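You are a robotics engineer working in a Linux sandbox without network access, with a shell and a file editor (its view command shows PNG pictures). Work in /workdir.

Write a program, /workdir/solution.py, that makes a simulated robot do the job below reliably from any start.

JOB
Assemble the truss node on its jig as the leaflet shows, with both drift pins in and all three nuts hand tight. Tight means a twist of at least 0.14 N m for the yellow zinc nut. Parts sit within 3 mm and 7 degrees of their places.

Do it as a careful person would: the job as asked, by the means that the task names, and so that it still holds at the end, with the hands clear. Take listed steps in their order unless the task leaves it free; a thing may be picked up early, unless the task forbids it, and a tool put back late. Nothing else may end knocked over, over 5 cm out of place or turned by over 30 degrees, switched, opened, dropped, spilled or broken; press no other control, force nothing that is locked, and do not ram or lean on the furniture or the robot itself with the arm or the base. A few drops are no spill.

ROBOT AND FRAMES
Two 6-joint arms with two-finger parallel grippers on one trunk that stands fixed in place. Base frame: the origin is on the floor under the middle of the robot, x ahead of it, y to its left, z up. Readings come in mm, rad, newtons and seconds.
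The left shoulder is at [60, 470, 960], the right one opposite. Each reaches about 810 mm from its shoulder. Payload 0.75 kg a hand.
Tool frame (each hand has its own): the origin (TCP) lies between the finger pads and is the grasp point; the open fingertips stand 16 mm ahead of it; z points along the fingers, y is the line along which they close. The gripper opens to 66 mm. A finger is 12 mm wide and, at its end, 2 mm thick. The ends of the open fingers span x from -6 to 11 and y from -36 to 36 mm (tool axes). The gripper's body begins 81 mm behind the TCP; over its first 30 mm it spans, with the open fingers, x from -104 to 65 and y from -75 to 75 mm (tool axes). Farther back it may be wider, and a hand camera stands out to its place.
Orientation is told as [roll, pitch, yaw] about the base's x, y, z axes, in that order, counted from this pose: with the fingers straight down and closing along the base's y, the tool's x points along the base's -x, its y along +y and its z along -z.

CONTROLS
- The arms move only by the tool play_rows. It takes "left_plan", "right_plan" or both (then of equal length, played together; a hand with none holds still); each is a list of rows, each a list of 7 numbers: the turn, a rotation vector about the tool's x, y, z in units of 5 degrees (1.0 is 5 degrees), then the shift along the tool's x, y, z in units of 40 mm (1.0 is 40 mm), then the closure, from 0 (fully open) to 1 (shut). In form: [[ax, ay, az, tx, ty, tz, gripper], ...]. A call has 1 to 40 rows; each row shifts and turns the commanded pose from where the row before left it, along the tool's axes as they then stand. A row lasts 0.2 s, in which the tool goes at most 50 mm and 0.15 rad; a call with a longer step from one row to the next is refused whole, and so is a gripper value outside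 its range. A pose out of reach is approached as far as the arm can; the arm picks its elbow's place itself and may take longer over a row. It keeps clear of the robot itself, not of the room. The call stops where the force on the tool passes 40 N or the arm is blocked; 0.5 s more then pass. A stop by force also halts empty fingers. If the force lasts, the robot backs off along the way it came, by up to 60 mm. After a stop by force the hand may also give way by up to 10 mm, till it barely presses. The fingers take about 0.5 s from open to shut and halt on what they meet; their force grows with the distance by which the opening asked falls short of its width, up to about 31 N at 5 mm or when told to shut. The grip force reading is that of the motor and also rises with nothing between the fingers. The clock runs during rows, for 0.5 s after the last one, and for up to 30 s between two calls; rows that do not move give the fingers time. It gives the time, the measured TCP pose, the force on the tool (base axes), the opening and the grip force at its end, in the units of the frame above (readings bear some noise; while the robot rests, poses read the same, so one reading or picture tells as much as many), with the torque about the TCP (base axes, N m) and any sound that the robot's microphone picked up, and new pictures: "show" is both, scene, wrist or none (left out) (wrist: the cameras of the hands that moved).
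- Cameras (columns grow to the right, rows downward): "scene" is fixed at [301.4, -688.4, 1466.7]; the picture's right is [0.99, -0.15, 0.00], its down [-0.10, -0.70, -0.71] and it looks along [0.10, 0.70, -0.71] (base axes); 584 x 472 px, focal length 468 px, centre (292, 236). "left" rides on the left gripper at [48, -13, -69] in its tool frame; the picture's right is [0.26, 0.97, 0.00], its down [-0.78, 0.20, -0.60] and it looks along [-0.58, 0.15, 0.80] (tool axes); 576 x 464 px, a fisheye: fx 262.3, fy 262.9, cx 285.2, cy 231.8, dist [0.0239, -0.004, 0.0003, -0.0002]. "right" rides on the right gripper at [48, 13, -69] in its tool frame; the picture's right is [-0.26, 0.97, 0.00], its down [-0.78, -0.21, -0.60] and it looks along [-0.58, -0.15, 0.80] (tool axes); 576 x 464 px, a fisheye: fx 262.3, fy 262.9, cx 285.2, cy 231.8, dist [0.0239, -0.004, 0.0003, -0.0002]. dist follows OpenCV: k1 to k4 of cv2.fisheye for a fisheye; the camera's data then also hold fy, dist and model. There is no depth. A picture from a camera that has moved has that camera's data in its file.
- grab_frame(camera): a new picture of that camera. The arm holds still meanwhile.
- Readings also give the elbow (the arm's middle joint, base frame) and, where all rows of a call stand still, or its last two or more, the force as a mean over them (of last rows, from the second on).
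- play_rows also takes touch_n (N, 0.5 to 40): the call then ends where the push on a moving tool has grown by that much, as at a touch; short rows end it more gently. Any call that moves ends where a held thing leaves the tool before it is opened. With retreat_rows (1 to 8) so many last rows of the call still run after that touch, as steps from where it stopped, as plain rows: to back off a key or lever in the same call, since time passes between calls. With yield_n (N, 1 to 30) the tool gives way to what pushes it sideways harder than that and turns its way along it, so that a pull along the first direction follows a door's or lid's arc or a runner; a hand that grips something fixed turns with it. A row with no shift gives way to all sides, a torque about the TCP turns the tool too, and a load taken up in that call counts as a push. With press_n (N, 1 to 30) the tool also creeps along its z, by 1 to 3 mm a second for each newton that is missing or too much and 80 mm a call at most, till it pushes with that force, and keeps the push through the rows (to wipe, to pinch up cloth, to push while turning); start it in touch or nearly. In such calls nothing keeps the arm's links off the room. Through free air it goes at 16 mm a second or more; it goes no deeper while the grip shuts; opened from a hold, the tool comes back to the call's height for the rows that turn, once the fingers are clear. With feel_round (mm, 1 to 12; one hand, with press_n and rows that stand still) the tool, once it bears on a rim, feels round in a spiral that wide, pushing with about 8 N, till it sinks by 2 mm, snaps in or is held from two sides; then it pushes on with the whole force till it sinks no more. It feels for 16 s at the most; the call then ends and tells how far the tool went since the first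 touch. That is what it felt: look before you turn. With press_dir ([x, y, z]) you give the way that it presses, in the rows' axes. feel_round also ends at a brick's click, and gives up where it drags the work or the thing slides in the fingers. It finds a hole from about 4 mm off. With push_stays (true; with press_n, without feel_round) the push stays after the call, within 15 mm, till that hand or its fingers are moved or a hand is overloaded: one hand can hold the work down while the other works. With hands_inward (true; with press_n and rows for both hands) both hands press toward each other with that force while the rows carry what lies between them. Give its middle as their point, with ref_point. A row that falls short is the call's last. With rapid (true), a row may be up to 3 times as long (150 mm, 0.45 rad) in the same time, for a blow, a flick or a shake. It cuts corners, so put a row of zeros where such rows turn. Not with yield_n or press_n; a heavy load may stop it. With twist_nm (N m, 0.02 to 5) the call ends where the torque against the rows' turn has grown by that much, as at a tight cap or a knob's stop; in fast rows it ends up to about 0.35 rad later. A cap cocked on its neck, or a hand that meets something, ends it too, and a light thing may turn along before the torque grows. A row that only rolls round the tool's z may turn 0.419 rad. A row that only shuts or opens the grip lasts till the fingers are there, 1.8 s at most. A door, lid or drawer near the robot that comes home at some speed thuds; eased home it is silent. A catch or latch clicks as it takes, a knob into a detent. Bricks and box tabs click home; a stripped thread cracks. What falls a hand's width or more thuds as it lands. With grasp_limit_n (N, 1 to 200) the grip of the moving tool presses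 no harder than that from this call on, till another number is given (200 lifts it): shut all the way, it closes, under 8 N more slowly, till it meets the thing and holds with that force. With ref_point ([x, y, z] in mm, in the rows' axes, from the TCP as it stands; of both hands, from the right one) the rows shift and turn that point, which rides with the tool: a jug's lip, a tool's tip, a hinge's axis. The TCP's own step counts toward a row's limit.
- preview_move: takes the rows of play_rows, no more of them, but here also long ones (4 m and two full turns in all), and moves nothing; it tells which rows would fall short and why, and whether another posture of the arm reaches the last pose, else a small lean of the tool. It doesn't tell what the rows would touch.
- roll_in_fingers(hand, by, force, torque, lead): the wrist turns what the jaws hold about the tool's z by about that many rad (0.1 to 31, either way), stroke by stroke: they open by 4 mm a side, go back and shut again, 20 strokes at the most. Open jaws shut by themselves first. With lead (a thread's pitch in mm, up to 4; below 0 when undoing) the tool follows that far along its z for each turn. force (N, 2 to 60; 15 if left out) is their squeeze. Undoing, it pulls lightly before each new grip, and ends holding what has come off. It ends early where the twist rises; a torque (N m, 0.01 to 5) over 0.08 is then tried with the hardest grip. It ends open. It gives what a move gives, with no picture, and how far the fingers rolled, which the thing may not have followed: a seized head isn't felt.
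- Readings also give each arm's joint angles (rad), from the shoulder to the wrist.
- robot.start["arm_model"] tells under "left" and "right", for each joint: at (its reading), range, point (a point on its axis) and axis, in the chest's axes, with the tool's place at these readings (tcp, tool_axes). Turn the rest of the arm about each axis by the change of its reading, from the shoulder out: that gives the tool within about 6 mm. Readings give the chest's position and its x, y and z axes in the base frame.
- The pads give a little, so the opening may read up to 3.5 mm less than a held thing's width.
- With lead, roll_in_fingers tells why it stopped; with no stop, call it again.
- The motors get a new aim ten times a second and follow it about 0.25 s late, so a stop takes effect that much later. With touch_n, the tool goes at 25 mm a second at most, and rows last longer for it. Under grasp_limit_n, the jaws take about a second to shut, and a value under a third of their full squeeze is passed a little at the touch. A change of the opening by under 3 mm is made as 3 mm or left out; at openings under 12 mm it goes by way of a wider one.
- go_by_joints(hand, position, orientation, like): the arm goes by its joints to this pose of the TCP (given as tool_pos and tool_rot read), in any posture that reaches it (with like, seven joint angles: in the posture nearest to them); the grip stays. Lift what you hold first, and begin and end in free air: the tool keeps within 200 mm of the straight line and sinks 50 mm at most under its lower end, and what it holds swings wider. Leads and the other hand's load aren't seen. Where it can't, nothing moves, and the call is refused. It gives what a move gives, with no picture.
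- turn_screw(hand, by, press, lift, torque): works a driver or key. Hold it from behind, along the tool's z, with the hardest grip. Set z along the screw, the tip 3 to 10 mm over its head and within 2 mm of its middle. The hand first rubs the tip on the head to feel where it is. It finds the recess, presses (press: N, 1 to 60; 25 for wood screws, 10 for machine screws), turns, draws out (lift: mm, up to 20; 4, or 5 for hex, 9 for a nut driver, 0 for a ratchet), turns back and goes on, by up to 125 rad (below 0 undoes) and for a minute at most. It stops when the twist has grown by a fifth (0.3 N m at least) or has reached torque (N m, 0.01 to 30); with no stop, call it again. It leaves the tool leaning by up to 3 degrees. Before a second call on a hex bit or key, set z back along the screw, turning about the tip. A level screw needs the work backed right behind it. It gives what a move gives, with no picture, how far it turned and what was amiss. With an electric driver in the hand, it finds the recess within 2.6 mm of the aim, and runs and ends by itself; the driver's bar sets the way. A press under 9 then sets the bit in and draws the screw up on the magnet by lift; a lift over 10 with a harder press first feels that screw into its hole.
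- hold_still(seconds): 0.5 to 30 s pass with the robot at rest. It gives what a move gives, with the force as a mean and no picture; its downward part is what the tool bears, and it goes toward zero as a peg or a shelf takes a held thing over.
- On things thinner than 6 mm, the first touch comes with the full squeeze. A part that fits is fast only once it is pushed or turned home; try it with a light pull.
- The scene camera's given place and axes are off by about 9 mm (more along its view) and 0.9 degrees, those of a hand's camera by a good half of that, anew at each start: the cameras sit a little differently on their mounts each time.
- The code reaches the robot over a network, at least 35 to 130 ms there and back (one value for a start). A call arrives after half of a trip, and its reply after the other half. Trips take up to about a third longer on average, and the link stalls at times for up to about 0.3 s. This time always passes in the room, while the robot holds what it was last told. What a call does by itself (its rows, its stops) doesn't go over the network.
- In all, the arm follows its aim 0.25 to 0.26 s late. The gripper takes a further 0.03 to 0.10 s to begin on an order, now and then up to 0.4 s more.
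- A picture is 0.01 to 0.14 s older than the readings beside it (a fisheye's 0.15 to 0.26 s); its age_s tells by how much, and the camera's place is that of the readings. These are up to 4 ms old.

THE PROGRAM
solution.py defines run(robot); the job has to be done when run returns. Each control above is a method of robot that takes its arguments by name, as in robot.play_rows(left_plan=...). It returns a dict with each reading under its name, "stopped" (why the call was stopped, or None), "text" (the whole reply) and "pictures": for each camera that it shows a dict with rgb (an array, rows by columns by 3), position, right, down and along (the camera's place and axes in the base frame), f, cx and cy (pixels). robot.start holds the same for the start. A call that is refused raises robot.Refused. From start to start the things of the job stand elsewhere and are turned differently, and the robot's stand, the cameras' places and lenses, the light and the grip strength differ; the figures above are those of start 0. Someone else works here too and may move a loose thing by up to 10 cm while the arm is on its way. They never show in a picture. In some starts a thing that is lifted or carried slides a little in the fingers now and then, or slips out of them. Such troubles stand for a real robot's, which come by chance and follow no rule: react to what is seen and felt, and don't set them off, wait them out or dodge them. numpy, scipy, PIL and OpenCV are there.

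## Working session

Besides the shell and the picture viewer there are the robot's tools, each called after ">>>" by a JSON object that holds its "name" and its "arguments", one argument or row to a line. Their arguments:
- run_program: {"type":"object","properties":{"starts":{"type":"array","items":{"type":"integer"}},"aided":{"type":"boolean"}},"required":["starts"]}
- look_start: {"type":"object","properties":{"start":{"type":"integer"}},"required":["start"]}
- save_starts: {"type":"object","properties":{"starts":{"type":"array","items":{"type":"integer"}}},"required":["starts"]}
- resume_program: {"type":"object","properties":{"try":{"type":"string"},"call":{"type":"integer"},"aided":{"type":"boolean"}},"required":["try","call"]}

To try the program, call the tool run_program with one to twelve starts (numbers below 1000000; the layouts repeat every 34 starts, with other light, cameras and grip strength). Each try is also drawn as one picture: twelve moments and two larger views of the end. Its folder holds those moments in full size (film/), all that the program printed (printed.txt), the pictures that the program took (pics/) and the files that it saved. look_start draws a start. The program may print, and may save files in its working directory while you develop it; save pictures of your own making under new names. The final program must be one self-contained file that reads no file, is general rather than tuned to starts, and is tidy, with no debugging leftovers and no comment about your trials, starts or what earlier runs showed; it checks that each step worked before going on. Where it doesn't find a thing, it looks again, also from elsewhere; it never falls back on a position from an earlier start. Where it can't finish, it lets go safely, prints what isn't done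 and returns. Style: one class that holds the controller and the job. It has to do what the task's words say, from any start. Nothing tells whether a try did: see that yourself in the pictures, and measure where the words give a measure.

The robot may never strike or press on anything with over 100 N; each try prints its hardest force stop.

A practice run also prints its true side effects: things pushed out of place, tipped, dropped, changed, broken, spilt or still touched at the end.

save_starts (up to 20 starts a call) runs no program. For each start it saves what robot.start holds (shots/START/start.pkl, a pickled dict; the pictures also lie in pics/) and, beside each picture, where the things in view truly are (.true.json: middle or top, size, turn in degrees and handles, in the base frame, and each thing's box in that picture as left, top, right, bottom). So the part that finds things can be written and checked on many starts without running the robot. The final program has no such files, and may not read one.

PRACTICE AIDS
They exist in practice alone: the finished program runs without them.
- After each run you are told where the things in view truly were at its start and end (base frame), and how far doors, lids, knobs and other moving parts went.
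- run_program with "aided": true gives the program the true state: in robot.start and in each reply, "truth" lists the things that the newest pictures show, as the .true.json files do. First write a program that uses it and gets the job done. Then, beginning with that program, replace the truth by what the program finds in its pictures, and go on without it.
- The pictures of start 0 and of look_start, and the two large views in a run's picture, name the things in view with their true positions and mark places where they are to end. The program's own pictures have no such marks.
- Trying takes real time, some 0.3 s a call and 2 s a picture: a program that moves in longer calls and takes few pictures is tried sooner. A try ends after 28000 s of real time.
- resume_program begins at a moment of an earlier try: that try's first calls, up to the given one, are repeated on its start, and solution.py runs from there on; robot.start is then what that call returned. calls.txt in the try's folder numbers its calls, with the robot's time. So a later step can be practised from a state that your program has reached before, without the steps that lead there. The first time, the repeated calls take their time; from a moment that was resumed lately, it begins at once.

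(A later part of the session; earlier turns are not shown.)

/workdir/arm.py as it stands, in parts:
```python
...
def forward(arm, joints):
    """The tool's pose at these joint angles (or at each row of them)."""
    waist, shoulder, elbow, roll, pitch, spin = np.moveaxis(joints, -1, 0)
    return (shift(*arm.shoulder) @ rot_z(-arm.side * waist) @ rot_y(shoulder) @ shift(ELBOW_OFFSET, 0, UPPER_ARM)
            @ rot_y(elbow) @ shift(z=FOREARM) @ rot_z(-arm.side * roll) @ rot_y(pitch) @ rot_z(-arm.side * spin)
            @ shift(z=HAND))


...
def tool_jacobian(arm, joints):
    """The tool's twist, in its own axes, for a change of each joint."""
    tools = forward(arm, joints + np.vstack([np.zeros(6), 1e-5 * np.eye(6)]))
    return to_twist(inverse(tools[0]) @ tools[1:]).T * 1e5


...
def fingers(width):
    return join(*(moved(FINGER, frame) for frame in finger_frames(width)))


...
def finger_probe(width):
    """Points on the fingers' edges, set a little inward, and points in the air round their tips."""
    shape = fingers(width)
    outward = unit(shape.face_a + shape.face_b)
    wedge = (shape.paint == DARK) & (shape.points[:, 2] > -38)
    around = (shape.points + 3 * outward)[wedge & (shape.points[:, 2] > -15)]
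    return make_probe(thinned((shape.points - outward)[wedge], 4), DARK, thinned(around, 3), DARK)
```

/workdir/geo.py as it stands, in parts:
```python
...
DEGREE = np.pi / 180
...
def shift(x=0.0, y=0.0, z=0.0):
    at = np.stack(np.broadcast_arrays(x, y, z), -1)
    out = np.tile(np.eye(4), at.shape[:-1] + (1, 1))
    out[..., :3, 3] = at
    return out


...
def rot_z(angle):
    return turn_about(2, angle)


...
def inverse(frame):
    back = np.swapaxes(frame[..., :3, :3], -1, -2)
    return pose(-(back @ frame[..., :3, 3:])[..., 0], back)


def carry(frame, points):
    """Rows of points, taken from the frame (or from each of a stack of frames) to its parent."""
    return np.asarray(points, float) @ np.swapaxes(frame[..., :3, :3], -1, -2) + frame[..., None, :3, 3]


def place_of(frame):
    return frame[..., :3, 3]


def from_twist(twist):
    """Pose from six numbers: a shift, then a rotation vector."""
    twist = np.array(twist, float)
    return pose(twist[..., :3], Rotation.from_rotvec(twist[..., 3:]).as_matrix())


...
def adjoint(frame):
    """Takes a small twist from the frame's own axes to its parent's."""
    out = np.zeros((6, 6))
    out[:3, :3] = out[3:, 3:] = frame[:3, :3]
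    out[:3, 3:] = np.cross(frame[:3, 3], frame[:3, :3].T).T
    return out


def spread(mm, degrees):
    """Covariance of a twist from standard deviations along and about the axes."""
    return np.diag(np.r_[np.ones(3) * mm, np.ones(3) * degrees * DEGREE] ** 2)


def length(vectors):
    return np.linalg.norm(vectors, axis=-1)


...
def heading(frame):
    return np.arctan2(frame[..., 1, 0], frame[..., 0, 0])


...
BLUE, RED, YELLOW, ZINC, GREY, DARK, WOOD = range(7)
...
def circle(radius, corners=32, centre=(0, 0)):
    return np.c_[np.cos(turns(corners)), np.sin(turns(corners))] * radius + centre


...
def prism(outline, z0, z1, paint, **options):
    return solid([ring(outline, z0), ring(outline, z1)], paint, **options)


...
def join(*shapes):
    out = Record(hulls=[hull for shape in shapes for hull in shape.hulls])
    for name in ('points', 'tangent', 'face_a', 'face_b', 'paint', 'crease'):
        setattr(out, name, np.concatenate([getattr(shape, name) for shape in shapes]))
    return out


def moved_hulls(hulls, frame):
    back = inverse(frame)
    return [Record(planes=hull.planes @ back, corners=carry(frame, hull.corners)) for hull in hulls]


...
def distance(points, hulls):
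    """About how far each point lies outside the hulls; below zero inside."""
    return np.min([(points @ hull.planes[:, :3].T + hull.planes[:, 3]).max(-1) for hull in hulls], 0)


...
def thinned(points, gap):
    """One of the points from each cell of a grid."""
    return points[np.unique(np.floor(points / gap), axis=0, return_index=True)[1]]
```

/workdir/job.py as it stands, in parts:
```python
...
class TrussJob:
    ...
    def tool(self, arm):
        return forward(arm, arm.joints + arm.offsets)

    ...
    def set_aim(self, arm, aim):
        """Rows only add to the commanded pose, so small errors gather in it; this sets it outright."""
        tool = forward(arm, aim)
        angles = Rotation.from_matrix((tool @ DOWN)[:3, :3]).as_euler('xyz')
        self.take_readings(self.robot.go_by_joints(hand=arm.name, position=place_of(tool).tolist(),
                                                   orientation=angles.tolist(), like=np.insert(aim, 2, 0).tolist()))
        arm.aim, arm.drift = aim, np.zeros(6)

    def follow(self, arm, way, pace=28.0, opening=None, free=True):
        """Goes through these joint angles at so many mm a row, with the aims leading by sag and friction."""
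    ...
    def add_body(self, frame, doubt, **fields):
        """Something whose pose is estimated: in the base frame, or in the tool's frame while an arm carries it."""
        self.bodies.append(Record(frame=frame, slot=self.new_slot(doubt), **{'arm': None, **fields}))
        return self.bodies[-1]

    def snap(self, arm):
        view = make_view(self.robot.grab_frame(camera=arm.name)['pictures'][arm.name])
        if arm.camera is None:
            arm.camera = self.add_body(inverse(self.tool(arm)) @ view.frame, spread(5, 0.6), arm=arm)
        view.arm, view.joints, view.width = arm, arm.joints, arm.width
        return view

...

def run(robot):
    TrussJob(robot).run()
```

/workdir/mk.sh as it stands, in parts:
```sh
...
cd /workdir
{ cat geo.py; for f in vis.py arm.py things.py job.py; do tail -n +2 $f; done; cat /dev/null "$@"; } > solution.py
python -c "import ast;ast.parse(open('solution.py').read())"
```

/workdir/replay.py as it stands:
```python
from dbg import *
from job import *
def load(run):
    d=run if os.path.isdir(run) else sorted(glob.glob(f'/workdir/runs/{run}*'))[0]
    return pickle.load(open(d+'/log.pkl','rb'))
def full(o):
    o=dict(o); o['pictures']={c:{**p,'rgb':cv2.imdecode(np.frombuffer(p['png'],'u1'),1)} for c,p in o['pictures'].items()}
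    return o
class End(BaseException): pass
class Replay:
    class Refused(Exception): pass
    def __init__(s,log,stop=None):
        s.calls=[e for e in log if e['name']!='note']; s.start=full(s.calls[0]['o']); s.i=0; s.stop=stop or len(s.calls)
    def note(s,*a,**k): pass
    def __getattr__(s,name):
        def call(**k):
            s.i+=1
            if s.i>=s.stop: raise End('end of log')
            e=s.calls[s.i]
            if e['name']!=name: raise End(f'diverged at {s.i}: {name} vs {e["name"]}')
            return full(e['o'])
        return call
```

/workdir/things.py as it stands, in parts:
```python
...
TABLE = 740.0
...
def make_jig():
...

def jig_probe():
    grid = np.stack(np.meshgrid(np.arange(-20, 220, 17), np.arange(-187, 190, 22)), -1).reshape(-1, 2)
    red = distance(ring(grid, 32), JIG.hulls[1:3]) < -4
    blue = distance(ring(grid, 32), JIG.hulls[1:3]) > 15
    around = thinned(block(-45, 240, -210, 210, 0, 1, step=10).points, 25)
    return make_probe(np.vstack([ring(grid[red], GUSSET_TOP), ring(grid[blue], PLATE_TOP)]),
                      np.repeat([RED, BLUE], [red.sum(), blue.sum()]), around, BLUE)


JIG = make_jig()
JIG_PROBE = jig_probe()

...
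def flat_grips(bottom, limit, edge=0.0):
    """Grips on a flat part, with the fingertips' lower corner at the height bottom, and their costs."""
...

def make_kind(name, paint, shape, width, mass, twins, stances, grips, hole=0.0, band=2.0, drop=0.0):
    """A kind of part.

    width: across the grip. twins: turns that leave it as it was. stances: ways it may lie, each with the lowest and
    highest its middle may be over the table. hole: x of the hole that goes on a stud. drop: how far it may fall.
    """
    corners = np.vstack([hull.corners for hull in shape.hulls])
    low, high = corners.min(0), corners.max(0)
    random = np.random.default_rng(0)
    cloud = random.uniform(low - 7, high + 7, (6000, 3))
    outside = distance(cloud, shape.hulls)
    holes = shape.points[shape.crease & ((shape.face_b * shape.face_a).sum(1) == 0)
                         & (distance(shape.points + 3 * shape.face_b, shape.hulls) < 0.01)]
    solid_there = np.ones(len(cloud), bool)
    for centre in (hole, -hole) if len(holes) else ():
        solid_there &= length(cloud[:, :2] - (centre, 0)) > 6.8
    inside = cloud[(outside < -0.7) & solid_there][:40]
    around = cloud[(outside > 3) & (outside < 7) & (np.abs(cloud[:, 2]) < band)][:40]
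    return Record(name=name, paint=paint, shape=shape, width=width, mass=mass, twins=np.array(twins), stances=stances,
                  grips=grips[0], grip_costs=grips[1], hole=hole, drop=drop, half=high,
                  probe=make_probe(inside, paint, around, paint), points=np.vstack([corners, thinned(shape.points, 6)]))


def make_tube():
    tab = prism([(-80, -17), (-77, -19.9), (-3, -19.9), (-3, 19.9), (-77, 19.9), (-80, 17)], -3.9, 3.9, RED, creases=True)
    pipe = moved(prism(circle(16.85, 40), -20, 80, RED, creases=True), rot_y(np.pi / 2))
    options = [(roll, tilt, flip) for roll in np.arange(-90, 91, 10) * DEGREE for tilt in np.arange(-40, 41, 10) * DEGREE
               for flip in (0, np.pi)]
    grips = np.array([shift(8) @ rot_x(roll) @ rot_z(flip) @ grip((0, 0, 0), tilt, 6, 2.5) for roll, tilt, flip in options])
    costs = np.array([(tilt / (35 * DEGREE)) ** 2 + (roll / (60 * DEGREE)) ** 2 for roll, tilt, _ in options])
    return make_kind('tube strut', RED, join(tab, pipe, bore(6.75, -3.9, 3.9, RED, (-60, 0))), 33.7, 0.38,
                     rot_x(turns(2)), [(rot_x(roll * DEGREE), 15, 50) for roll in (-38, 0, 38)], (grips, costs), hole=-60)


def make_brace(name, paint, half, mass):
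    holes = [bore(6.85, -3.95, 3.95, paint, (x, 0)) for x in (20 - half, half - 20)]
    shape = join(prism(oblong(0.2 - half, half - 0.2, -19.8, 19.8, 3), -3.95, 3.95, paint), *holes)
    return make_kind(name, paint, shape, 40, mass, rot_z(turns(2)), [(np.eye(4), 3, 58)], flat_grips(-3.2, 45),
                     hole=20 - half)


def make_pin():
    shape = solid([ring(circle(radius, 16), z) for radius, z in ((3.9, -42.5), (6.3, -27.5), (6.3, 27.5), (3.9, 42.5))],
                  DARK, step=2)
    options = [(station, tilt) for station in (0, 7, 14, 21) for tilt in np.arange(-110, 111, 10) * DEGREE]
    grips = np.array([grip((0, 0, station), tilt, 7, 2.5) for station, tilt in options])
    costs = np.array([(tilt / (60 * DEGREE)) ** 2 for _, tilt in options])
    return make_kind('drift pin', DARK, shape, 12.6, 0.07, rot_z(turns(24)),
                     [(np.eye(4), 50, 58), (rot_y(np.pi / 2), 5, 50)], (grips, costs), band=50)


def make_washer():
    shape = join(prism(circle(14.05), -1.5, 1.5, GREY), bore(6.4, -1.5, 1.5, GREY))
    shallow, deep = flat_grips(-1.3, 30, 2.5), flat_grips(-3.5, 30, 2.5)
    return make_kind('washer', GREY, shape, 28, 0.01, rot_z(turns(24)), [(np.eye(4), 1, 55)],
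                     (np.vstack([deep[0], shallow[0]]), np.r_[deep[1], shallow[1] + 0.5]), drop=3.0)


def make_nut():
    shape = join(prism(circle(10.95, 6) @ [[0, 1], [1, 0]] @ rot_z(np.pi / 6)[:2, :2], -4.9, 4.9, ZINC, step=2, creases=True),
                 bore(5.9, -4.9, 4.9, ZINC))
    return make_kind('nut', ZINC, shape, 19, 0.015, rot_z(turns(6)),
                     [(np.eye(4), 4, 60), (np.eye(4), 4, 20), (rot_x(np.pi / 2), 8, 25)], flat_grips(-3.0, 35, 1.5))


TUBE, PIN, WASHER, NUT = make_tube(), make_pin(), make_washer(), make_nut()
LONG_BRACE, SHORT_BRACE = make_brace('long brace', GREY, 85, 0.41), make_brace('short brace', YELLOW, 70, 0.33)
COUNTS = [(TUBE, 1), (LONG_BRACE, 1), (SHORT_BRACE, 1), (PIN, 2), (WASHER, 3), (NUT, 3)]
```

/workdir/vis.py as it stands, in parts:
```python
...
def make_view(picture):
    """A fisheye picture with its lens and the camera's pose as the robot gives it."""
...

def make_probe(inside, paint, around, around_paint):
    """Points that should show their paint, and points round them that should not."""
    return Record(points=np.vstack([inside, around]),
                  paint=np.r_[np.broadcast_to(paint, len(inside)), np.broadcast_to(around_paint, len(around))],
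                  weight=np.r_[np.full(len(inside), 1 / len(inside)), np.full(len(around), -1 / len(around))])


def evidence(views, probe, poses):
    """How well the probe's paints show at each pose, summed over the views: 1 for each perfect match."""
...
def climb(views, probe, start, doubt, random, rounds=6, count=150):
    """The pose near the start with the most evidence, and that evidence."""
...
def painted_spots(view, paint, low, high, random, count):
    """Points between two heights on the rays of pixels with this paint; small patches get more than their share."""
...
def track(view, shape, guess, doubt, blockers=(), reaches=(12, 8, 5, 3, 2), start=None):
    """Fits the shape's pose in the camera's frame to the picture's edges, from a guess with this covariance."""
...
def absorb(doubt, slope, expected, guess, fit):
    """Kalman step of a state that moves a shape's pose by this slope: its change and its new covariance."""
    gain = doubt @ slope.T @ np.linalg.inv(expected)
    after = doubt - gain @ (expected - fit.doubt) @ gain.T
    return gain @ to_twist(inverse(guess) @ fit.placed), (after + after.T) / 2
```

>>> {"name": "run_program", "arguments": {
  "starts": [4,7,11,14,15,16,25,26,27,28,29,31]
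}}

```text
start 4: the program ran to its end; ended at 48 s after 20 calls; force stops 0; side effects: none; picture: runs/010_start4/film.png
truly, at the start (base frame, mm): long flat brace middle [333.0, 400.0, 765.0], turned -80.0 degrees; short flat brace middle [417.0, 414.0, 765.0], turned -80.0 degrees; tube strut middle [612.0, 269.0, 757.0], turned -36.0 degrees; drift pin middle [616.0, -163.0, 792.0], turned -90.0 degrees; drift pin middle [616.0, -243.0, 792.0], turned -90.0 degrees; large washer middle [531.0, -145.0, 759.0], turned -90.0 degrees; large washer middle [531.0, -203.0, 759.0], turned -90.0 degrees; large washer middle [531.0, -261.0, 759.0], turned -90.0 degrees; yellow zinc nut middle [465.0, -186.0, 755.0], turned 28.0 degrees; yellow zinc nut middle [373.0, -378.0, 745.0], turned -167.0 degrees; yellow zinc nut middle [279.0, -24.0, 745.0], turned -162.0 degrees; brace rest middle [417.0, 414.0, 750.0], turned -80.0 degrees
truly, at the end (base frame, mm): long flat brace middle [333.0, 400.0, 765.0], turned -80.0 degrees; short flat brace middle [417.0, 414.0, 765.0], turned -80.0 degrees; tube strut middle [612.0, 269.0, 757.0], turned -36.0 degrees; drift pin middle [616.0, -163.0, 792.0], turned -90.0 degrees; drift pin middle [616.0, -243.0, 792.0], turned -90.0 degrees; large washer middle [531.0, -145.0, 759.0], turned -90.0 degrees; large washer middle [531.0, -203.0, 759.0], turned -90.0 degrees; large washer middle [531.0, -261.0, 759.0], turned -90.0 degrees; yellow zinc nut middle [465.0, -186.0, 755.0], turned 28.0 degrees; yellow zinc nut middle [373.0, -378.0, 745.0], turned -167.0 degrees; yellow zinc nut middle [279.0, -24.0, 745.0], turned -162.0 degrees; brace rest middle [417.0, 414.0, 750.0], turned -80.0 degrees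; fixings holder middle [534.0, -203.0, 760.0], turned -90.0 degrees

start 7: the program ran to its end; ended at 47 s after 20 calls; force stops 0; side effects: none; picture: runs/010_start7/film.png
truly, at the start (base frame, mm): long flat brace middle [414.0, 317.0, 765.0], turned -72.0 degrees; short flat brace middle [495.0, 343.0, 765.0], turned -72.0 degrees; tube strut middle [300.0, 235.0, 757.0], turned 3.0 degrees; drift pin middle [537.0, -270.0, 792.0], turned -82.0 degrees; drift pin middle [548.0, -349.0, 792.0], turned -82.0 degrees; large washer middle [451.0, -264.0, 759.0], turned -82.0 degrees; large washer middle [459.0, -321.0, 759.0], turned -82.0 degrees; large washer middle [467.0, -379.0, 759.0], turned -82.0 degrees; yellow zinc nut middle [537.0, -42.0, 757.0], turned 58.0 degrees; yellow zinc nut middle [483.0, -474.0, 745.0], turned 106.0 degrees; yellow zinc nut middle [356.0, -264.0, 755.0], turned -64.0 degrees; fixings holder middle [461.0, -321.0, 760.0], turned -82.0 degrees; brace rest middle [495.0, 343.0, 750.0], turned -72.0 degrees
truly, at the end (base frame, mm): long flat brace middle [414.0, 317.0, 765.0], turned -72.0 degrees; short flat brace middle [495.0, 343.0, 765.0], turned -72.0 degrees; tube strut middle [300.0, 235.0, 757.0], turned 3.0 degrees; drift pin middle [537.0, -270.0, 792.0], turned -82.0 degrees; drift pin middle [548.0, -349.0, 792.0], turned -82.0 degrees; large washer middle [451.0, -264.0, 759.0], turned -82.0 degrees; large washer middle [459.0, -321.0, 759.0], turned -82.0 degrees; large washer middle [467.0, -379.0, 759.0], turned -82.0 degrees; yellow zinc nut middle [537.0, -42.0, 757.0], turned 58.0 degrees; yellow zinc nut middle [483.0, -474.0, 745.0], turned 106.0 degrees; yellow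 zinc nut middle [356.0, -264.0, 755.0], turned -64.0 degrees; brace rest middle [495.0, 343.0, 750.0], turned -72.0 degrees; fixings holder middle [461.0, -321.0, 760.0], turned -82.0 degrees

start 11: the program ran to its end; ended at 48 s after 20 calls; force stops 0; side effects: none; picture: runs/010_start11/film.png
truly, at the start (base frame, mm): long flat brace middle [460.0, 472.0, 765.0], turned -95.0 degrees; short flat brace middle [544.0, 465.0, 765.0], turned -95.0 degrees; tube strut middle [682.0, 385.0, 757.0], turned -176.0 degrees; drift pin middle [626.0, -122.0, 792.0], turned -89.0 degrees; drift pin middle [628.0, -202.0, 792.0], turned -89.0 degrees; large washer middle [540.0, -106.0, 759.0], turned -89.0 degrees; large washer middle [542.0, -164.0, 759.0], turned -89.0 degrees; large washer middle [543.0, -222.0, 759.0], turned -89.0 degrees; yellow zinc nut middle [332.0, 82.0, 745.0], turned -143.0 degrees; yellow zinc nut middle [627.0, -299.0, 745.0], turned -43.0 degrees; yellow zinc nut middle [368.0, -119.0, 745.0], turned -121.0 degrees; brace rest middle [544.0, 465.0, 750.0], turned -95.0 degrees; truss node leaflet middle [839.0, 137.0, 873.0], turned -92.0 degrees
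truly, at the end (base frame, mm): long flat brace middle [460.0, 472.0, 765.0], turned -95.0 degrees; short flat brace middle [544.0, 465.0, 765.0], turned -95.0 degrees; tube strut middle [682.0, 385.0, 757.0], turned -176.0 degrees; drift pin middle [626.0, -122.0, 792.0], turned -89.0 degrees; drift pin middle [628.0, -202.0, 792.0], turned -89.0 degrees; large washer middle [540.0, -106.0, 759.0], turned -89.0 degrees; large washer middle [542.0, -164.0, 759.0], turned -89.0 degrees; large washer middle [543.0, -222.0, 759.0], turned -89.0 degrees; yellow zinc nut middle [332.0, 82.0, 745.0], turned -143.0 degrees; yellow zinc nut middle [627.0, -299.0, 745.0], turned -43.0 degrees; yellow zinc nut middle [368.0, -119.0, 745.0], turned -121.0 degrees; brace rest middle [544.0, 465.0, 750.0], turned -95.0 degrees; fixings holder middle [544.0, -164.0, 760.0], turned -89.0 degrees

start 14: the program ran to its end; ended at 49 s after 20 calls; force stops 0; side effects: none; picture: runs/010_start14/film.png
truly, at the start (base frame, mm): long flat brace middle [402.0, 428.0, 765.0], turned -83.0 degrees; short flat brace middle [486.0, 439.0, 765.0], turned -83.0 degrees; tube strut middle [614.0, 482.0, 764.0], turned -105.0 degrees; drift pin middle [616.0, -214.0, 792.0], turned -80.0 degrees; drift pin middle [629.0, -293.0, 792.0], turned -80.0 degrees; large washer middle [529.0, -211.0, 759.0], turned -80.0 degrees; large washer middle [539.0, -268.0, 759.0], turned -80.0 degrees; large washer middle [549.0, -325.0, 759.0], turned -80.0 degrees; yellow zinc nut middle [497.0, -38.0, 757.0], turned 7.0 degrees; yellow zinc nut middle [326.0, -120.0, 745.0], turned -83.0 degrees; yellow zinc nut middle [339.0, -44.0, 745.0], turned -10.0 degrees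; brace rest middle [486.0, 439.0, 750.0], turned -83.0 degrees
truly, at the end (base frame, mm): long flat brace middle [402.0, 428.0, 765.0], turned -83.0 degrees; short flat brace middle [486.0, 439.0, 765.0], turned -83.0 degrees; tube strut middle [614.0, 482.0, 764.0], turned -105.0 degrees; drift pin middle [616.0, -214.0, 792.0], turned -80.0 degrees; drift pin middle [629.0, -293.0, 792.0], turned -80.0 degrees; large washer middle [529.0, -211.0, 759.0], turned -80.0 degrees; large washer middle [539.0, -268.0, 759.0], turned -80.0 degrees; large washer middle [549.0, -325.0, 759.0], turned -80.0 degrees; yellow zinc nut middle [497.0, -38.0, 757.0], turned 7.0 degrees; yellow zinc nut middle [326.0, -120.0, 745.0], turned -83.0 degrees; yellow zinc nut middle [339.0, -44.0, 745.0], turned -10.0 degrees; brace rest middle [486.0, 439.0, 750.0], turned -83.0 degrees; fixings holder middle [541.0, -268.0, 760.0], turned -80.0 degrees

start 15: the program ran to its end; ended at 48 s after 20 calls; force stops 0; side effects: none; picture: runs/010_start15/film.png
truly, at the start (base frame, mm): long flat brace middle [471.0, 292.0, 765.0], turned -80.0 degrees; short flat brace middle [555.0, 307.0, 765.0], turned -80.0 degrees; tube strut middle [708.0, 439.0, 757.0], turned 28.0 degrees; drift pin middle [595.0, -355.0, 792.0], turned -90.0 degrees; drift pin middle [595.0, -435.0, 792.0], turned -90.0 degrees; large washer middle [510.0, -337.0, 759.0], turned -90.0 degrees; large washer middle [510.0, -395.0, 759.0], turned -90.0 degrees; large washer middle [510.0, -453.0, 759.0], turned -90.0 degrees; yellow zinc nut middle [553.0, -148.0, 757.0], turned 145.0 degrees; yellow zinc nut middle [532.0, -536.0, 745.0], turned -14.0 degrees; yellow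 zinc nut middle [332.0, -269.0, 745.0], turned 105.0 degrees; brace rest middle [555.0, 307.0, 750.0], turned -80.0 degrees; fixings holder middle [513.0, -395.0, 760.0], turned -90.0 degrees
truly, at the end (base frame, mm): long flat brace middle [471.0, 292.0, 765.0], turned -80.0 degrees; short flat brace middle [555.0, 307.0, 765.0], turned -80.0 degrees; tube strut middle [708.0, 439.0, 757.0], turned 28.0 degrees; drift pin middle [595.0, -355.0, 792.0], turned -90.0 degrees; drift pin middle [595.0, -435.0, 792.0], turned -90.0 degrees; large washer middle [510.0, -337.0, 759.0], turned -90.0 degrees; large washer middle [510.0, -395.0, 759.0], turned -90.0 degrees; large washer middle [510.0, -453.0, 759.0], turned -90.0 degrees; yellow zinc nut middle [553.0, -148.0, 757.0], turned 145.0 degrees; yellow zinc nut middle [532.0, -536.0, 745.0], turned -14.0 degrees; yellow zinc nut middle [332.0, -269.0, 745.0], turned 105.0 degrees; fixings holder middle [513.0, -395.0, 760.0], turned -90.0 degrees; brace rest middle [555.0, 307.0, 750.0], turned -80.0 degrees

start 16: the program ran to its end; ended at 49 s after 20 calls; force stops 0; side effects: none; picture: runs/010_start16/film.png
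truly, at the start (base frame, mm): long flat brace middle [334.0, 379.0, 765.0], turned -77.0 degrees; short flat brace middle [417.0, 398.0, 765.0], turned -77.0 degrees; tube strut middle [578.0, 374.0, 757.0], turned -23.0 degrees; drift pin middle [586.0, -196.0, 792.0], turned -96.0 degrees; drift pin middle [578.0, -275.0, 792.0], turned -96.0 degrees; large washer middle [504.0, -169.0, 759.0], turned -96.0 degrees; large washer middle [498.0, -226.0, 759.0], turned -96.0 degrees; large washer middle [491.0, -284.0, 759.0], turned -96.0 degrees; yellow zinc nut middle [619.0, 130.0, 745.0], turned -170.0 degrees; yellow zinc nut middle [545.0, 8.0, 757.0], turned 169.0 degrees; yellow zinc nut middle [330.0, -248.0, 745.0], turned 113.0 degrees; brace rest middle [417.0, 398.0, 750.0], turned -77.0 degrees; fixings holder middle [500.0, -227.0, 760.0], turned -96.0 degrees
truly, at the end (base frame, mm): long flat brace middle [334.0, 379.0, 765.0], turned -77.0 degrees; short flat brace middle [417.0, 398.0, 765.0], turned -77.0 degrees; tube strut middle [578.0, 374.0, 757.0], turned -23.0 degrees; drift pin middle [586.0, -196.0, 792.0], turned -96.0 degrees; drift pin middle [578.0, -275.0, 792.0], turned -96.0 degrees; large washer middle [504.0, -169.0, 759.0], turned -96.0 degrees; large washer middle [498.0, -226.0, 759.0], turned -96.0 degrees; large washer middle [491.0, -284.0, 759.0], turned -96.0 degrees; yellow zinc nut middle [619.0, 130.0, 745.0], turned -170.0 degrees; yellow zinc nut middle [545.0, 8.0, 757.0], turned 169.0 degrees; yellow zinc nut middle [330.0, -248.0, 745.0], turned 113.0 degrees; brace rest middle [417.0, 398.0, 750.0], turned -77.0 degrees; fixings holder middle [500.0, -227.0, 760.0], turned -96.0 degrees

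start 25: the program ran to its end; ended at 48 s after 20 calls; force stops 0; side effects: none; picture: runs/010_start25/film.png
truly, at the start (base frame, mm): long flat brace middle [488.0, 333.0, 765.0], turned -76.0 degrees; short flat brace middle [570.0, 353.0, 765.0], turned -76.0 degrees; tube strut middle [709.0, 392.0, 761.0], turned 67.0 degrees; drift pin middle [676.0, -298.0, 792.0], turned -118.0 degrees; drift pin middle [638.0, -369.0, 792.0], turned -118.0 degrees; large washer middle [609.0, -242.0, 759.0], turned -118.0 degrees; large washer middle [582.0, -293.0, 759.0], turned -118.0 degrees; large washer middle [555.0, -345.0, 759.0], turned -118.0 degrees; yellow zinc nut middle [462.0, -288.0, 755.0], turned 164.0 degrees; yellow zinc nut middle [562.0, 35.0, 757.0], turned -117.0 degrees; yellow zinc nut middle [339.0, -219.0, 745.0], turned -75.0 degrees
truly, at the end (base frame, mm): long flat brace middle [488.0, 333.0, 765.0], turned -76.0 degrees; short flat brace middle [570.0, 353.0, 765.0], turned -76.0 degrees; tube strut middle [709.0, 392.0, 761.0], turned 67.0 degrees; drift pin middle [676.0, -298.0, 792.0], turned -118.0 degrees; drift pin middle [638.0, -369.0, 792.0], turned -118.0 degrees; large washer middle [609.0, -242.0, 759.0], turned -118.0 degrees; large washer middle [582.0, -293.0, 759.0], turned -118.0 degrees; large washer middle [555.0, -345.0, 759.0], turned -118.0 degrees; yellow zinc nut middle [462.0, -288.0, 755.0], turned 164.0 degrees; yellow zinc nut middle [562.0, 35.0, 757.0], turned -117.0 degrees; yellow zinc nut middle [339.0, -219.0, 745.0], turned -75.0 degrees; brace rest middle [570.0, 353.0, 750.0], turned -76.0 degrees; fixings holder middle [584.0, -295.0, 760.0], turned -118.0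 degrees

start 26: the program ran to its end; ended at 47 s after 20 calls; force stops 0; side effects: none; picture: runs/010_start26/film.png
truly, at the start (base frame, mm): long flat brace middle [356.0, 351.0, 765.0], turned -96.0 degrees; short flat brace middle [440.0, 342.0, 765.0], turned -96.0 degrees; tube strut middle [525.0, 387.0, 765.0], turned 176.0 degrees; drift pin middle [464.0, -284.0, 792.0], turned -81.0 degrees; drift pin middle [477.0, -363.0, 792.0], turned -81.0 degrees; large washer middle [377.0, -280.0, 759.0], turned -81.0 degrees; large washer middle [387.0, -337.0, 759.0], turned -81.0 degrees; large washer middle [396.0, -394.0, 759.0], turned -81.0 degrees; yellow zinc nut middle [570.0, -477.0, 745.0], turned 174.0 degrees; yellow zinc nut middle [672.0, -171.0, 745.0], turned 89.0 degrees; fixings holder middle [389.0, -337.0, 760.0], turned -81.0 degrees; brace rest middle [440.0, 342.0, 750.0], turned -96.0 degrees; truss node leaflet middle [749.0, 89.0, 873.0], turned -77.0 degrees
truly, at the end (base frame, mm): long flat brace middle [356.0, 351.0, 765.0], turned -96.0 degrees; short flat brace middle [440.0, 342.0, 765.0], turned -96.0 degrees; tube strut middle [525.0, 387.0, 765.0], turned 176.0 degrees; drift pin middle [464.0, -284.0, 792.0], turned -81.0 degrees; drift pin middle [477.0, -363.0, 792.0], turned -81.0 degrees; large washer middle [377.0, -280.0, 759.0], turned -81.0 degrees; large washer middle [387.0, -337.0, 759.0], turned -81.0 degrees; large washer middle [396.0, -394.0, 759.0], turned -81.0 degrees; yellow zinc nut middle [570.0, -477.0, 745.0], turned 174.0 degrees; yellow zinc nut middle [517.0, -107.0, 757.0], turned 106.0 degrees; yellow zinc nut middle [672.0, -171.0, 745.0], turned 89.0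 degrees; fixings holder middle [389.0, -337.0, 760.0], turned -81.0 degrees; brace rest middle [440.0, 342.0, 750.0], turned -96.0 degrees

start 27: the program ran to its end; ended at 48 s after 20 calls; force stops 0; side effects: none; picture: runs/010_start27/film.png
truly, at the start (base frame, mm): long flat brace middle [436.0, 438.0, 765.0], turned -88.0 degrees; short flat brace middle [521.0, 441.0, 765.0], turned -88.0 degrees; tube strut middle [696.0, 399.0, 759.0], turned 119.0 degrees; drift pin middle [528.0, -205.0, 792.0], turned -94.0 degrees; drift pin middle [522.0, -285.0, 792.0], turned -94.0 degrees; large washer middle [445.0, -181.0, 759.0], turned -94.0 degrees; large washer middle [440.0, -239.0, 759.0], turned -94.0 degrees; large washer middle [436.0, -296.0, 759.0], turned -94.0 degrees; yellow zinc nut middle [321.0, -114.0, 750.0], turned -86.0 degrees; yellow zinc nut middle [638.0, -270.0, 745.0], turned 177.0 degrees; yellow zinc nut middle [500.0, -379.0, 745.0], turned -127.0 degrees; fixings holder middle [443.0, -239.0, 760.0], turned -94.0 degrees; truss node leaflet middle [732.0, 18.0, 873.0], turned -82.0 degrees
truly, at the end (base frame, mm): long flat brace middle [436.0, 438.0, 765.0], turned -88.0 degrees; short flat brace middle [521.0, 441.0, 765.0], turned -88.0 degrees; tube strut middle [696.0, 399.0, 759.0], turned 119.0 degrees; drift pin middle [528.0, -205.0, 792.0], turned -94.0 degrees; drift pin middle [522.0, -285.0, 792.0], turned -94.0 degrees; large washer middle [445.0, -181.0, 759.0], turned -94.0 degrees; large washer middle [440.0, -239.0, 759.0], turned -94.0 degrees; large washer middle [436.0, -296.0, 759.0], turned -94.0 degrees; yellow zinc nut middle [321.0, -114.0, 750.0], turned -86.0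 degrees; yellow zinc nut middle [638.0, -270.0, 745.0], turned 177.0 degrees; yellow zinc nut middle [500.0, -379.0, 745.0], turned -127.0 degrees; brace rest middle [521.0, 441.0, 750.0], turned -88.0 degrees; fixings holder middle [443.0, -239.0, 760.0], turned -94.0 degrees

start 28: the program ran to its end; ended at 49 s after 20 calls; force stops 0; side effects: none; picture: runs/010_start28/film.png
truly, at the start (base frame, mm): long flat brace middle [407.0, 247.0, 765.0], turned -90.0 degrees; short flat brace middle [492.0, 247.0, 765.0], turned -90.0 degrees; tube strut middle [513.0, 98.0, 757.0], turned 84.0 degrees; drift pin middle [618.0, -430.0, 792.0], turned -110.0 degrees; drift pin middle [591.0, -505.0, 792.0], turned -110.0 degrees; large washer middle [544.0, -385.0, 759.0], turned -110.0 degrees; large washer middle [524.0, -439.0, 759.0], turned -110.0 degrees; large washer middle [505.0, -494.0, 759.0], turned -110.0 degrees; yellow zinc nut middle [658.0, -172.0, 745.0], turned 51.0 degrees; yellow zinc nut middle [645.0, -287.0, 745.0], turned 14.0 degrees; yellow zinc nut middle [313.0, -206.0, 749.0], turned 74.0 degrees; brace rest middle [492.0, 247.0, 750.0], turned -90.0 degrees; fixings holder middle [527.0, -440.0, 760.0], turned -110.0 degrees
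truly, at the end (base frame, mm): long flat brace middle [407.0, 247.0, 765.0], turned -90.0 degrees; short flat brace middle [492.0, 247.0, 765.0], turned -90.0 degrees; tube strut middle [513.0, 98.0, 757.0], turned 84.0 degrees; drift pin middle [618.0, -430.0, 792.0], turned -110.0 degrees; drift pin middle [591.0, -505.0, 792.0], turned -110.0 degrees; large washer middle [544.0, -385.0, 759.0], turned -110.0 degrees; large washer middle [524.0, -439.0, 759.0], turned -110.0 degrees; large washer middle [505.0, -494.0, 759.0], turned -110.0 degrees; yellow zinc nut middle [658.0, -172.0, 745.0], turned 51.0 degrees; yellow zinc nut middle [645.0, -287.0, 745.0], turned 14.0 degrees; yellow zinc nut middle [313.0, -206.0, 749.0], turned 74.0 degrees; fixings holder middle [527.0, -440.0, 760.0], turned -110.0 degrees; brace rest middle [492.0, 247.0, 750.0], turned -90.0 degrees

start 29: the program ran to its end; ended at 47 s after 20 calls; force stops 0; side effects: none; picture: runs/010_start29/film.png
truly, at the start (base frame, mm): long flat brace middle [470.0, 423.0, 765.0], turned -109.0 degrees; short flat brace middle [551.0, 395.0, 765.0], turned -109.0 degrees; tube strut middle [604.0, 227.0, 757.0], turned -142.0 degrees; drift pin middle [578.0, -235.0, 792.0], turned -90.0 degrees; drift pin middle [578.0, -315.0, 792.0], turned -90.0 degrees; large washer middle [493.0, -216.0, 759.0], turned -90.0 degrees; large washer middle [493.0, -274.0, 759.0], turned -90.0 degrees; large washer middle [493.0, -332.0, 759.0], turned -90.0 degrees; yellow zinc nut middle [584.0, 15.0, 757.0], turned 38.0 degrees; yellow zinc nut middle [657.0, -129.0, 745.0], turned -1.0 degrees; yellow zinc nut middle [447.0, -128.0, 757.0], turned 121.0 degrees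; brace rest middle [551.0, 395.0, 750.0], turned -109.0 degrees
truly, at the end (base frame, mm): long flat brace middle [470.0, 423.0, 765.0], turned -109.0 degrees; short flat brace middle [551.0, 395.0, 765.0], turned -109.0 degrees; tube strut middle [604.0, 227.0, 757.0], turned -142.0 degrees; drift pin middle [578.0, -235.0, 792.0], turned -90.0 degrees; drift pin middle [578.0, -315.0, 792.0], turned -90.0 degrees; large washer middle [493.0, -216.0, 759.0], turned -90.0 degrees; large washer middle [493.0, -274.0, 759.0], turned -90.0 degrees; large washer middle [493.0, -332.0, 759.0], turned -90.0 degrees; yellow zinc nut middle [584.0, 15.0, 757.0], turned 38.0 degrees; yellow zinc nut middle [657.0, -129.0, 745.0], turned -1.0 degrees; yellow zinc nut middle [447.0, -128.0, 757.0], turned 121.0 degrees; brace rest middle [551.0, 395.0, 750.0], turned -109.0 degrees; fixings holder middle [496.0, -274.0, 760.0], turned -90.0 degrees

start 31: the program ran to its end; ended at 49 s after 20 calls; force stops 0; side effects: none; picture: runs/010_start31/film.png
truly, at the start (base frame, mm): long flat brace middle [360.0, 355.0, 765.0], turned -88.0 degrees; short flat brace middle [445.0, 359.0, 765.0], turned -88.0 degrees; tube strut middle [555.0, 459.0, 765.0], turned 174.0 degrees; drift pin middle [665.0, -217.0, 792.0], turned -79.0 degrees; drift pin middle [680.0, -296.0, 792.0], turned -79.0 degrees; large washer middle [578.0, -215.0, 759.0], turned -79.0 degrees; large washer middle [589.0, -272.0, 759.0], turned -79.0 degrees; large washer middle [600.0, -329.0, 759.0], turned -79.0 degrees; yellow zinc nut middle [379.0, -224.0, 745.0], turned -164.0 degrees; yellow zinc nut middle [524.0, 42.0, 757.0], turned -172.0 degrees;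 yellow zinc nut middle [555.0, -433.0, 745.0], turned -76.0 degrees; brace rest middle [445.0, 359.0, 750.0], turned -88.0 degrees
truly, at the end (base frame, mm): long flat brace middle [360.0, 355.0, 765.0], turned -88.0 degrees; short flat brace middle [445.0, 359.0, 765.0], turned -88.0 degrees; tube strut middle [555.0, 459.0, 765.0], turned 174.0 degrees; drift pin middle [665.0, -217.0, 792.0], turned -79.0 degrees; drift pin middle [680.0, -296.0, 792.0], turned -79.0 degrees; large washer middle [578.0, -215.0, 759.0], turned -79.0 degrees; large washer middle [589.0, -272.0, 759.0], turned -79.0 degrees; large washer middle [600.0, -329.0, 759.0], turned -79.0 degrees; yellow zinc nut middle [379.0, -224.0, 745.0], turned -164.0 degrees; yellow zinc nut middle [524.0, 42.0, 757.0], turned -172.0 degrees; yellow zinc nut middle [555.0, -433.0, 745.0], turned -76.0 degrees; brace rest middle [445.0, 359.0, 750.0], turned -88.0 degrees; fixings holder middle [591.0, -272.0, 760.0], turned -79.0 degrees
```

```bash
cd /workdir
python - <<'E'
s=open('job.py').read()
a=s.index("    def snap(self, arm):"); b=s.index("def run(robot)")
s=s[:a]+'''    def reset(self, body, frame, doubt, arm=None):
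        """Gives a body a new pose that owes nothing to its old one."""
        self.doubt[body.slot] = self.doubt[:, body.slot] = 0
        self.doubt[body.slot, body.slot] = doubt
        body.frame, body.arm = frame, arm

    def frame_of(self, body):
        return self.tool(body.arm) @ body.frame if body.arm else body.frame

    def snap(self, arm):
        view = make_view(self.robot.grab_frame(camera=arm.name)['pictures'][arm.name])
        if arm.camera is None:
            arm.camera = self.add_body(inverse(self.tool(arm)) @ view.frame, spread(5, 0.6), arm=arm)
        view.arm, view.joints, view.width = arm, arm.joints, arm.width
        return self.place_view(view)

    def place_view(self, view):
        """Puts the view where the latest calibration has it."""
        view.frame = forward(view.arm, view.joints + view.arm.offsets) @ view.arm.camera.frame
        view.fingers = moved_hulls(fingers(view.width).hulls, inverse(view.arm.camera.frame))
        return view

    def obstacles(self, *ignored):
        """The hulls of the jig, the furniture and the parts that lie somewhere, in the base frame."""
        bodies = [self.jig] + self.furniture + [part for part in self.parts if part.known and not part.arm]
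        return [hull for body in bodies if not any(body is other for other in ignored)
                for hull in moved_hulls(body.kind.shape.hulls, body.frame)]

    def match(self, view, body, wide=False):
        """Fits a body to a view, near where it is expected; if wide, a search by its paint goes first."""
        arm, carried = view.arm, body.arm is view.arm
        guess = inverse(arm.camera.frame if carried else self.place_view(view).frame) @ body.frame
        back, slope = adjoint(inverse(guess)), np.zeros((6, len(self.doubt)))
        slope[:, arm.camera.slot] = -back
        if body.slot:
            slope[:, body.slot] = np.eye(6)
        if not carried:
            slope[:, arm.slot] = -back @ adjoint(inverse(arm.camera.frame)) @ tool_jacobian(arm, view.joints + arm.offsets)
        expected = slope @ self.doubt @ slope.T + back @ spread(0.15, 0.03 if carried else 0.08) @ back.T
        blockers = []
        if body.slot:
            blockers = view.fingers + moved_hulls(self.obstacles(body), inverse(view.frame))
            if arm.held and arm.held is not body:
                blockers += moved_hulls(arm.held.kind.shape.hulls, inverse(arm.camera.frame) @ arm.held.frame)
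        start = guess
        if wide:
            own = view if body.slot else Record(**{**vars(view), 'fingers': [], 'open': None})
            start = inverse(view.frame) @ climb([own], body.kind.probe, view.frame @ guess, expected, self.random)[0]
        fit = track(view, body.kind.shape, guess, expected, blockers, start=start)
        fit.guess, fit.slope, fit.expected = guess, slope, expected
        return fit

    def learn(self, fit):
        change, self.doubt = absorb(self.doubt, fit.slope, fit.expected, fit.guess, fit)
        for arm in self.arms:
            arm.offsets = arm.offsets + change[arm.slot]
        for body in self.bodies:
            body.frame = body.frame @ from_twist(change[body.slot])

    def observe(self, view, body, share=0.45, count=15, wide=False):
        """Learns from the body's fit to the view if enough of its edges match, and tells whether they did."""
        fit = self.match(view, body, wide)
        if fit.share < share + 0.15 and not wide:
            fit = max(fit, self.match(view, body, True), key=lambda one: one.count)
        good = fit.share >= share and fit.count >= count
        if good:
            self.learn(fit)
        body.fit = fit
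        return good

    def calibrate(self, views):
        """Finds each camera's mount from the fingers, then the jig, and from the jig the joints' offsets."""
        for view in views:
            hand = Record(shape=fingers(view.width), probe=finger_probe(view.width))
            self.observe(view, Record(kind=hand, frame=np.eye(4), arm=view.arm, slot=None), 0.55, wide=True)
        views = [self.place_view(view) for view in views]
        x, y, yaw = self.random.uniform((250, -250, -0.4), (500, 250, 0.4), (3000, 3)).T
        poses = shift(x, y, TABLE) @ rot_z(yaw)
        start = poses[evidence(views, JIG.probe, poses).argmax()]
        frame, _ = climb(views, JIG.probe, start, spread((15, 15, 0.01), (0.01, 0.01, 4)), self.random)
        self.jig = self.add_body(frame, spread((15, 15, 0.3), (0.03, 0.03, 3)), kind=JIG)
        views.sort(key=lambda view: -evidence([view], JIG.probe, frame[None])[0])
        missed = [view for view in views if not self.observe(view, self.jig, 0.4, 100, True)]
        for view in missed:
            self.observe(view, self.jig, 0.4, 60)

    def candidates(self, kind, views):
        """Poses where the views show the paint and shape of this kind, the likeliest first."""
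        poses = []
        for stance, low, high in kind.stances:
            spots = np.vstack([painted_spots(view, kind.paint, TABLE + low, TABLE + high, self.random, 700)
                               for view in views])
            spots = thinned(spots[(np.abs(spots[:, :2] - (530, 0)) < (340, 680)).all(1)], 5)
            spots = spots[distance(spots, self.obstacles()) > 1]
            agreed = evidence(views, make_probe([(0, 0, 0)], kind.paint), shift(*spots.T))
            spots = np.repeat(spots[np.argsort(-agreed)[:150 * kind.headings // 3 + 250]], 1 + kind.headings // 3, axis=0)
            poses.append(shift(*spots.T) @ rot_z(self.random.uniform(0, 2 * np.pi, len(spots))) @ stance)
        poses = np.concatenate(poses)
        scores, found = evidence(views, kind.probe, poses), []
        for _ in range(kind.count + 4):
            if not len(poses) or scores.max() < 0.15:
                break
            start = poses[scores.argmax()]
            found.append(climb(views, kind.probe, start, spread(2 + kind.half / 6, 8), self.random, 8, 100))
            scores[distance(carry(inverse(found[-1][0]), place_of(poses)), kind.shape.hulls) < 6] = 0
            scores[length(place_of(poses) - place_of(start)) < 12] = 0
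        return sorted(found, key=lambda one: -one[1])

    def run(self):
        for arm in self.arms:
            self.set_aim(arm, self.stand(arm, *self.PARKING))
        self.views = []
        for arm in self.arms:
            for stand in self.SURVEY:
                self.follow(arm, self.stand(arm, *stand), 35)
                self.views.append(self.snap(arm))
            self.follow(arm, self.stand(arm, *self.PARKING))
        self.calibrate(self.views)


'''+s[b:]
open('job.py','w').write(s)
s=open('vis.py').read()
s=s.replace('''def make_probe(inside, paint, around, around_paint):''','''def make_probe(inside, paint, around=np.zeros((0, 3)), around_paint=BLUE):''')
s=s.replace("np.full(len(around), -1 / len(around))","np.full(len(around), -1 / max(len(around), 1))")
open('vis.py','w').write(s)
s=open('things.py').read()
s=s.replace('''def jig_probe():''','''def jig_probe(shape):''').replace("JIG.hulls[1:3]","shape.hulls[1:3]")
s=s.replace('''JIG = make_jig()
JIG_PROBE = jig_probe()''','''JIG = Record(shape=make_jig())
JIG.probe = jig_probe(JIG.shape)''')
s=s.replace('''def make_kind(name, paint, shape, width, mass, twins, stances, grips, hole=0.0, band=2.0, drop=0.0):''','''def make_kind(name, count, paint, shape, width, mass, twins, stances, grips, holes=(), headings=12, drop=0.0):''')
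a=s.index("    holes = shape.points[shape.crease"); b=s.index("def make_tube")
s=s[:a]+'''    metal = (outside < -0.7) & np.all([length(cloud[:, :2] - (x, 0)) > 6.8 for x in holes], axis=0)
    air = (outside > 3) & (outside < 7) & (np.abs(cloud[:, 2]) < (2 if holes else np.inf))
    return Record(name=name, count=count, paint=paint, shape=shape, width=width, mass=mass, twins=np.array(twins),
                  stances=stances, grips=grips[0], grip_costs=grips[1], hole=holes[0] if holes else 0.0, drop=drop,
                  half=high, headings=headings, probe=make_probe(cloud[metal][:40], paint, cloud[air][:40], paint),
                  points=np.vstack([corners, thinned(shape.points, 6)]))


'''+s[b:]
s=s.replace("make_kind('tube strut', RED","make_kind('tube strut', 1, RED").replace("(grips, costs), hole=-60)","(grips, costs), [-60])")
s=s.replace("make_kind(name, paint, shape, 40","make_kind(name, 1, paint, shape, 40").replace("hole=20 - half)","[20 - half, half - 20])")
s=s.replace("make_kind('drift pin', DARK","make_kind('drift pin', 2, DARK").replace("(grips, costs), band=50)","(grips, costs), headings=6)")
s=s.replace("make_kind('washer', GREY","make_kind('washer', 3, GREY").replace("shallow[1] + 0.5]), drop=3.0)","shallow[1] + 0.5]), [0], 0, 3.0)")
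s=s.replace("make_kind('nut', ZINC","make_kind('nut', 3, ZINC").replace("flat_grips(-3.0, 35, 1.5))","flat_grips(-3.0, 35, 1.5), [0], 0)")
s=s.replace("prism(circle(10.95, 6) @ [[0, 1], [1, 0]] @ rot_z(np.pi / 6)[:2, :2], -4.9","prism(circle(10.95, 6), -4.9")
s=s.replace("COUNTS = [(TUBE, 1), (LONG_BRACE, 1), (SHORT_BRACE, 1), (PIN, 2), (WASHER, 3), (NUT, 3)]","KINDS = [TUBE, LONG_BRACE, SHORT_BRACE, PIN, WASHER, NUT]")
open('things.py','w').write(s)
E
cat >> replay.py <<'E'
NAMES={'tube strut':'tube strut','long brace':'long flat brace','short brace':'short flat brace','drift pin':'drift pin','washer':'large washer','nut':'yellow zinc nut'}
def truth(start):
    out={}
    for f in glob.glob(f'/workdir/shots/{start%34}/pics/*.true.json'):
        for t in json.load(open(f))['things']: out[(t['name'],tuple(t['centre']))]=t
    return list(out.values())
E
cat > tmp/s1.py <<'E'
from replay import *
class J(TrussJob):
    def observe(s,view,body,*a,**k):
        g=super().observe(view,body,*a,**k); s.sh.append('%.2f/%d%s'%(body.fit.share,body.fit.count,'' if g else '!')); return g
for st in map(int,sys.argv[1:]):
    j=J(Replay(load(f'runs/010_start{st}'))); j.sh=[]; t0=time.time(); j.run()
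    print('==',st,' '.join(j.sh)); print(' jig',place_of(j.jig.frame),'%.2f'%(heading(j.jig.frame)/DEGREE),[a.offsets/DEGREE for a in j.arms],'%.1fs'%(time.time()-t0))
    V=[j.place_view(v) for v in j.views]; T=truth(st)
    for kind in KINDS:
        t0=time.time(); C=j.candidates(kind,V); tt=np.array([t['centre'] for t in T if t['name']==NAMES[kind.name]]).reshape(-1,3)
        print('  %-11s %.1fs'%(kind.name,time.time()-t0),len(tt),' '.join('%.1f:%s'%(sc,'%.1f'%length(tt-place_of(f)).min() if len(tt) and length(tt-place_of(f)).min()<25 else str(place_of(f).round().astype(int)).replace(' ',',')) for f,sc in C[:kind.count+2]))
E
python tmp/s1.py 27 4 7
```

```text
== 27 0.83/141 0.79/135 0.79/136 0.79/135 0.74/125 0.69/118 0.74/126 0.71/120 0.68/536 0.80/638 0.77/501 0.68/319 0.69/104 0.72/246 0.67/114 1.00/19! 1.00/19!
 jig [360.71  77.47 740.03] -0.30 [array([ 0.31,  0.13, -0.19,  0.22, -0.72,  4.73]), array([ 0.6 ,  0.12,  0.15, -2.83,  0.19,  1.22])] 3.1s
  tube strut  1.7s 1 2.6:10.0 2.6:22.2 2.4:[450,135,769]
  long brace  0.8s 1 2.4:5.2 2.2:[,662,-127,,756] 2.1:[649,-97,767]
  short brace 0.7s 1 3.1:3.9 3.1:6.2 3.0:5.3
  drift pin   0.6s 2 1.4:5.4 1.2:5.4 0.5:[239,103,806] 0.4:[242,,94,809]
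  washer      0.4s 3 3.9:3.3 3.7:5.5 3.6:3.0 3.6:5.2 1.7:[674,-88,788]
  nut         0.5s 3 3.9:4.1 1.9:[514,378,761] 1.4:[513,400,761] 1.3:[573,-29,747] 1.2:[538,447,764]
== 4 0.79/124 0.81/127 0.79/124 0.76/120 0.74/118 0.79/127 0.60/95 0.60/96 0.67/481 0.72/617 0.17/92! 0.67/432 0.55/86! 0.59/110 0.53/149 0.60/12! 0.64/301 0.52/82 0.18/4!
 jig [360.28  77.56 740.04] -0.11 [array([-1.2 , -0.18, -0.06,  3.9 , -0.  ,  2.2 ]), array([ 0.06,  0.28, -0.48, -1.04,  1.15,  1.63])] 2.7s
  tube strut  1.3s 1 2.9:3.4 2.7:5.5 2.6:[597,247,761]
  long brace  0.6s 1 2.4:[710,-54,770] 2.0:6.3 1.9:[704,-90,775]
  short brace 0.6s 1 2.0:3.9 2.0:7.5 1.8:7.4
  drift pin   0.6s 2 2.5:10.9 1.7:9.7 1.5:11.0 0.8:[389,-59,782]
  washer      0.4s 3 1.5:[,726,-158,,772] 1.3:[727,-26,747] 1.2:[727,,35,748] 1.2:[727,-59,742] 1.2:[721,-39,750]
  nut         0.5s 3 2.9:3.0 1.4:[418,472,768] 1.2:[421,470,769] 1.1:[407,484,741] 1.0:[,517,-106,,752]
== 7 0.82/136 0.82/137 0.78/130 0.68/114 0.81/144 0.81/143 0.75/134 0.78/138 0.75/563 0.69/499 0.77/549 0.75/466 0.69/277 0.65/117 0.72/117 0.81/123
 jig [359.87 -21.77 740.05] -0.34 [array([-1.02, -0.18, -0.07,  3.11, -0.12, -3.62]), array([-0.88, -0.25,  0.3 ,  1.51,  0.46, -1.85])] 3.0s
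  tube strut  1.4s 1 3.1:[451,,37,766] 2.5:13.6 2.4:[391,,88,777]
  long brace  0.6s 1 3.4:[648,,41,752] 3.1:[640,,38,761] 2.9:5.8
  short brace 0.5s 1 2.8:3.0 2.5:9.0 2.4:7.0
  drift pin   0.4s 2 1.5:8.1 1.4:7.4 1.3:10.1 0.5:[216,,73,800]
  washer      0.4s 3 2.4:[651,-36,754] 2.0:[652,-60,752] 2.0:[664,-57,747] 1.9:[647,-19,764] 1.9:[,666,-100,,757]
  nut         0.5s 3 2.7:3.6 1.4:[573,-45,750] 1.3:[483,340,762] 1.0:[566,,,1,761] 1.0:[505,358,766]
```

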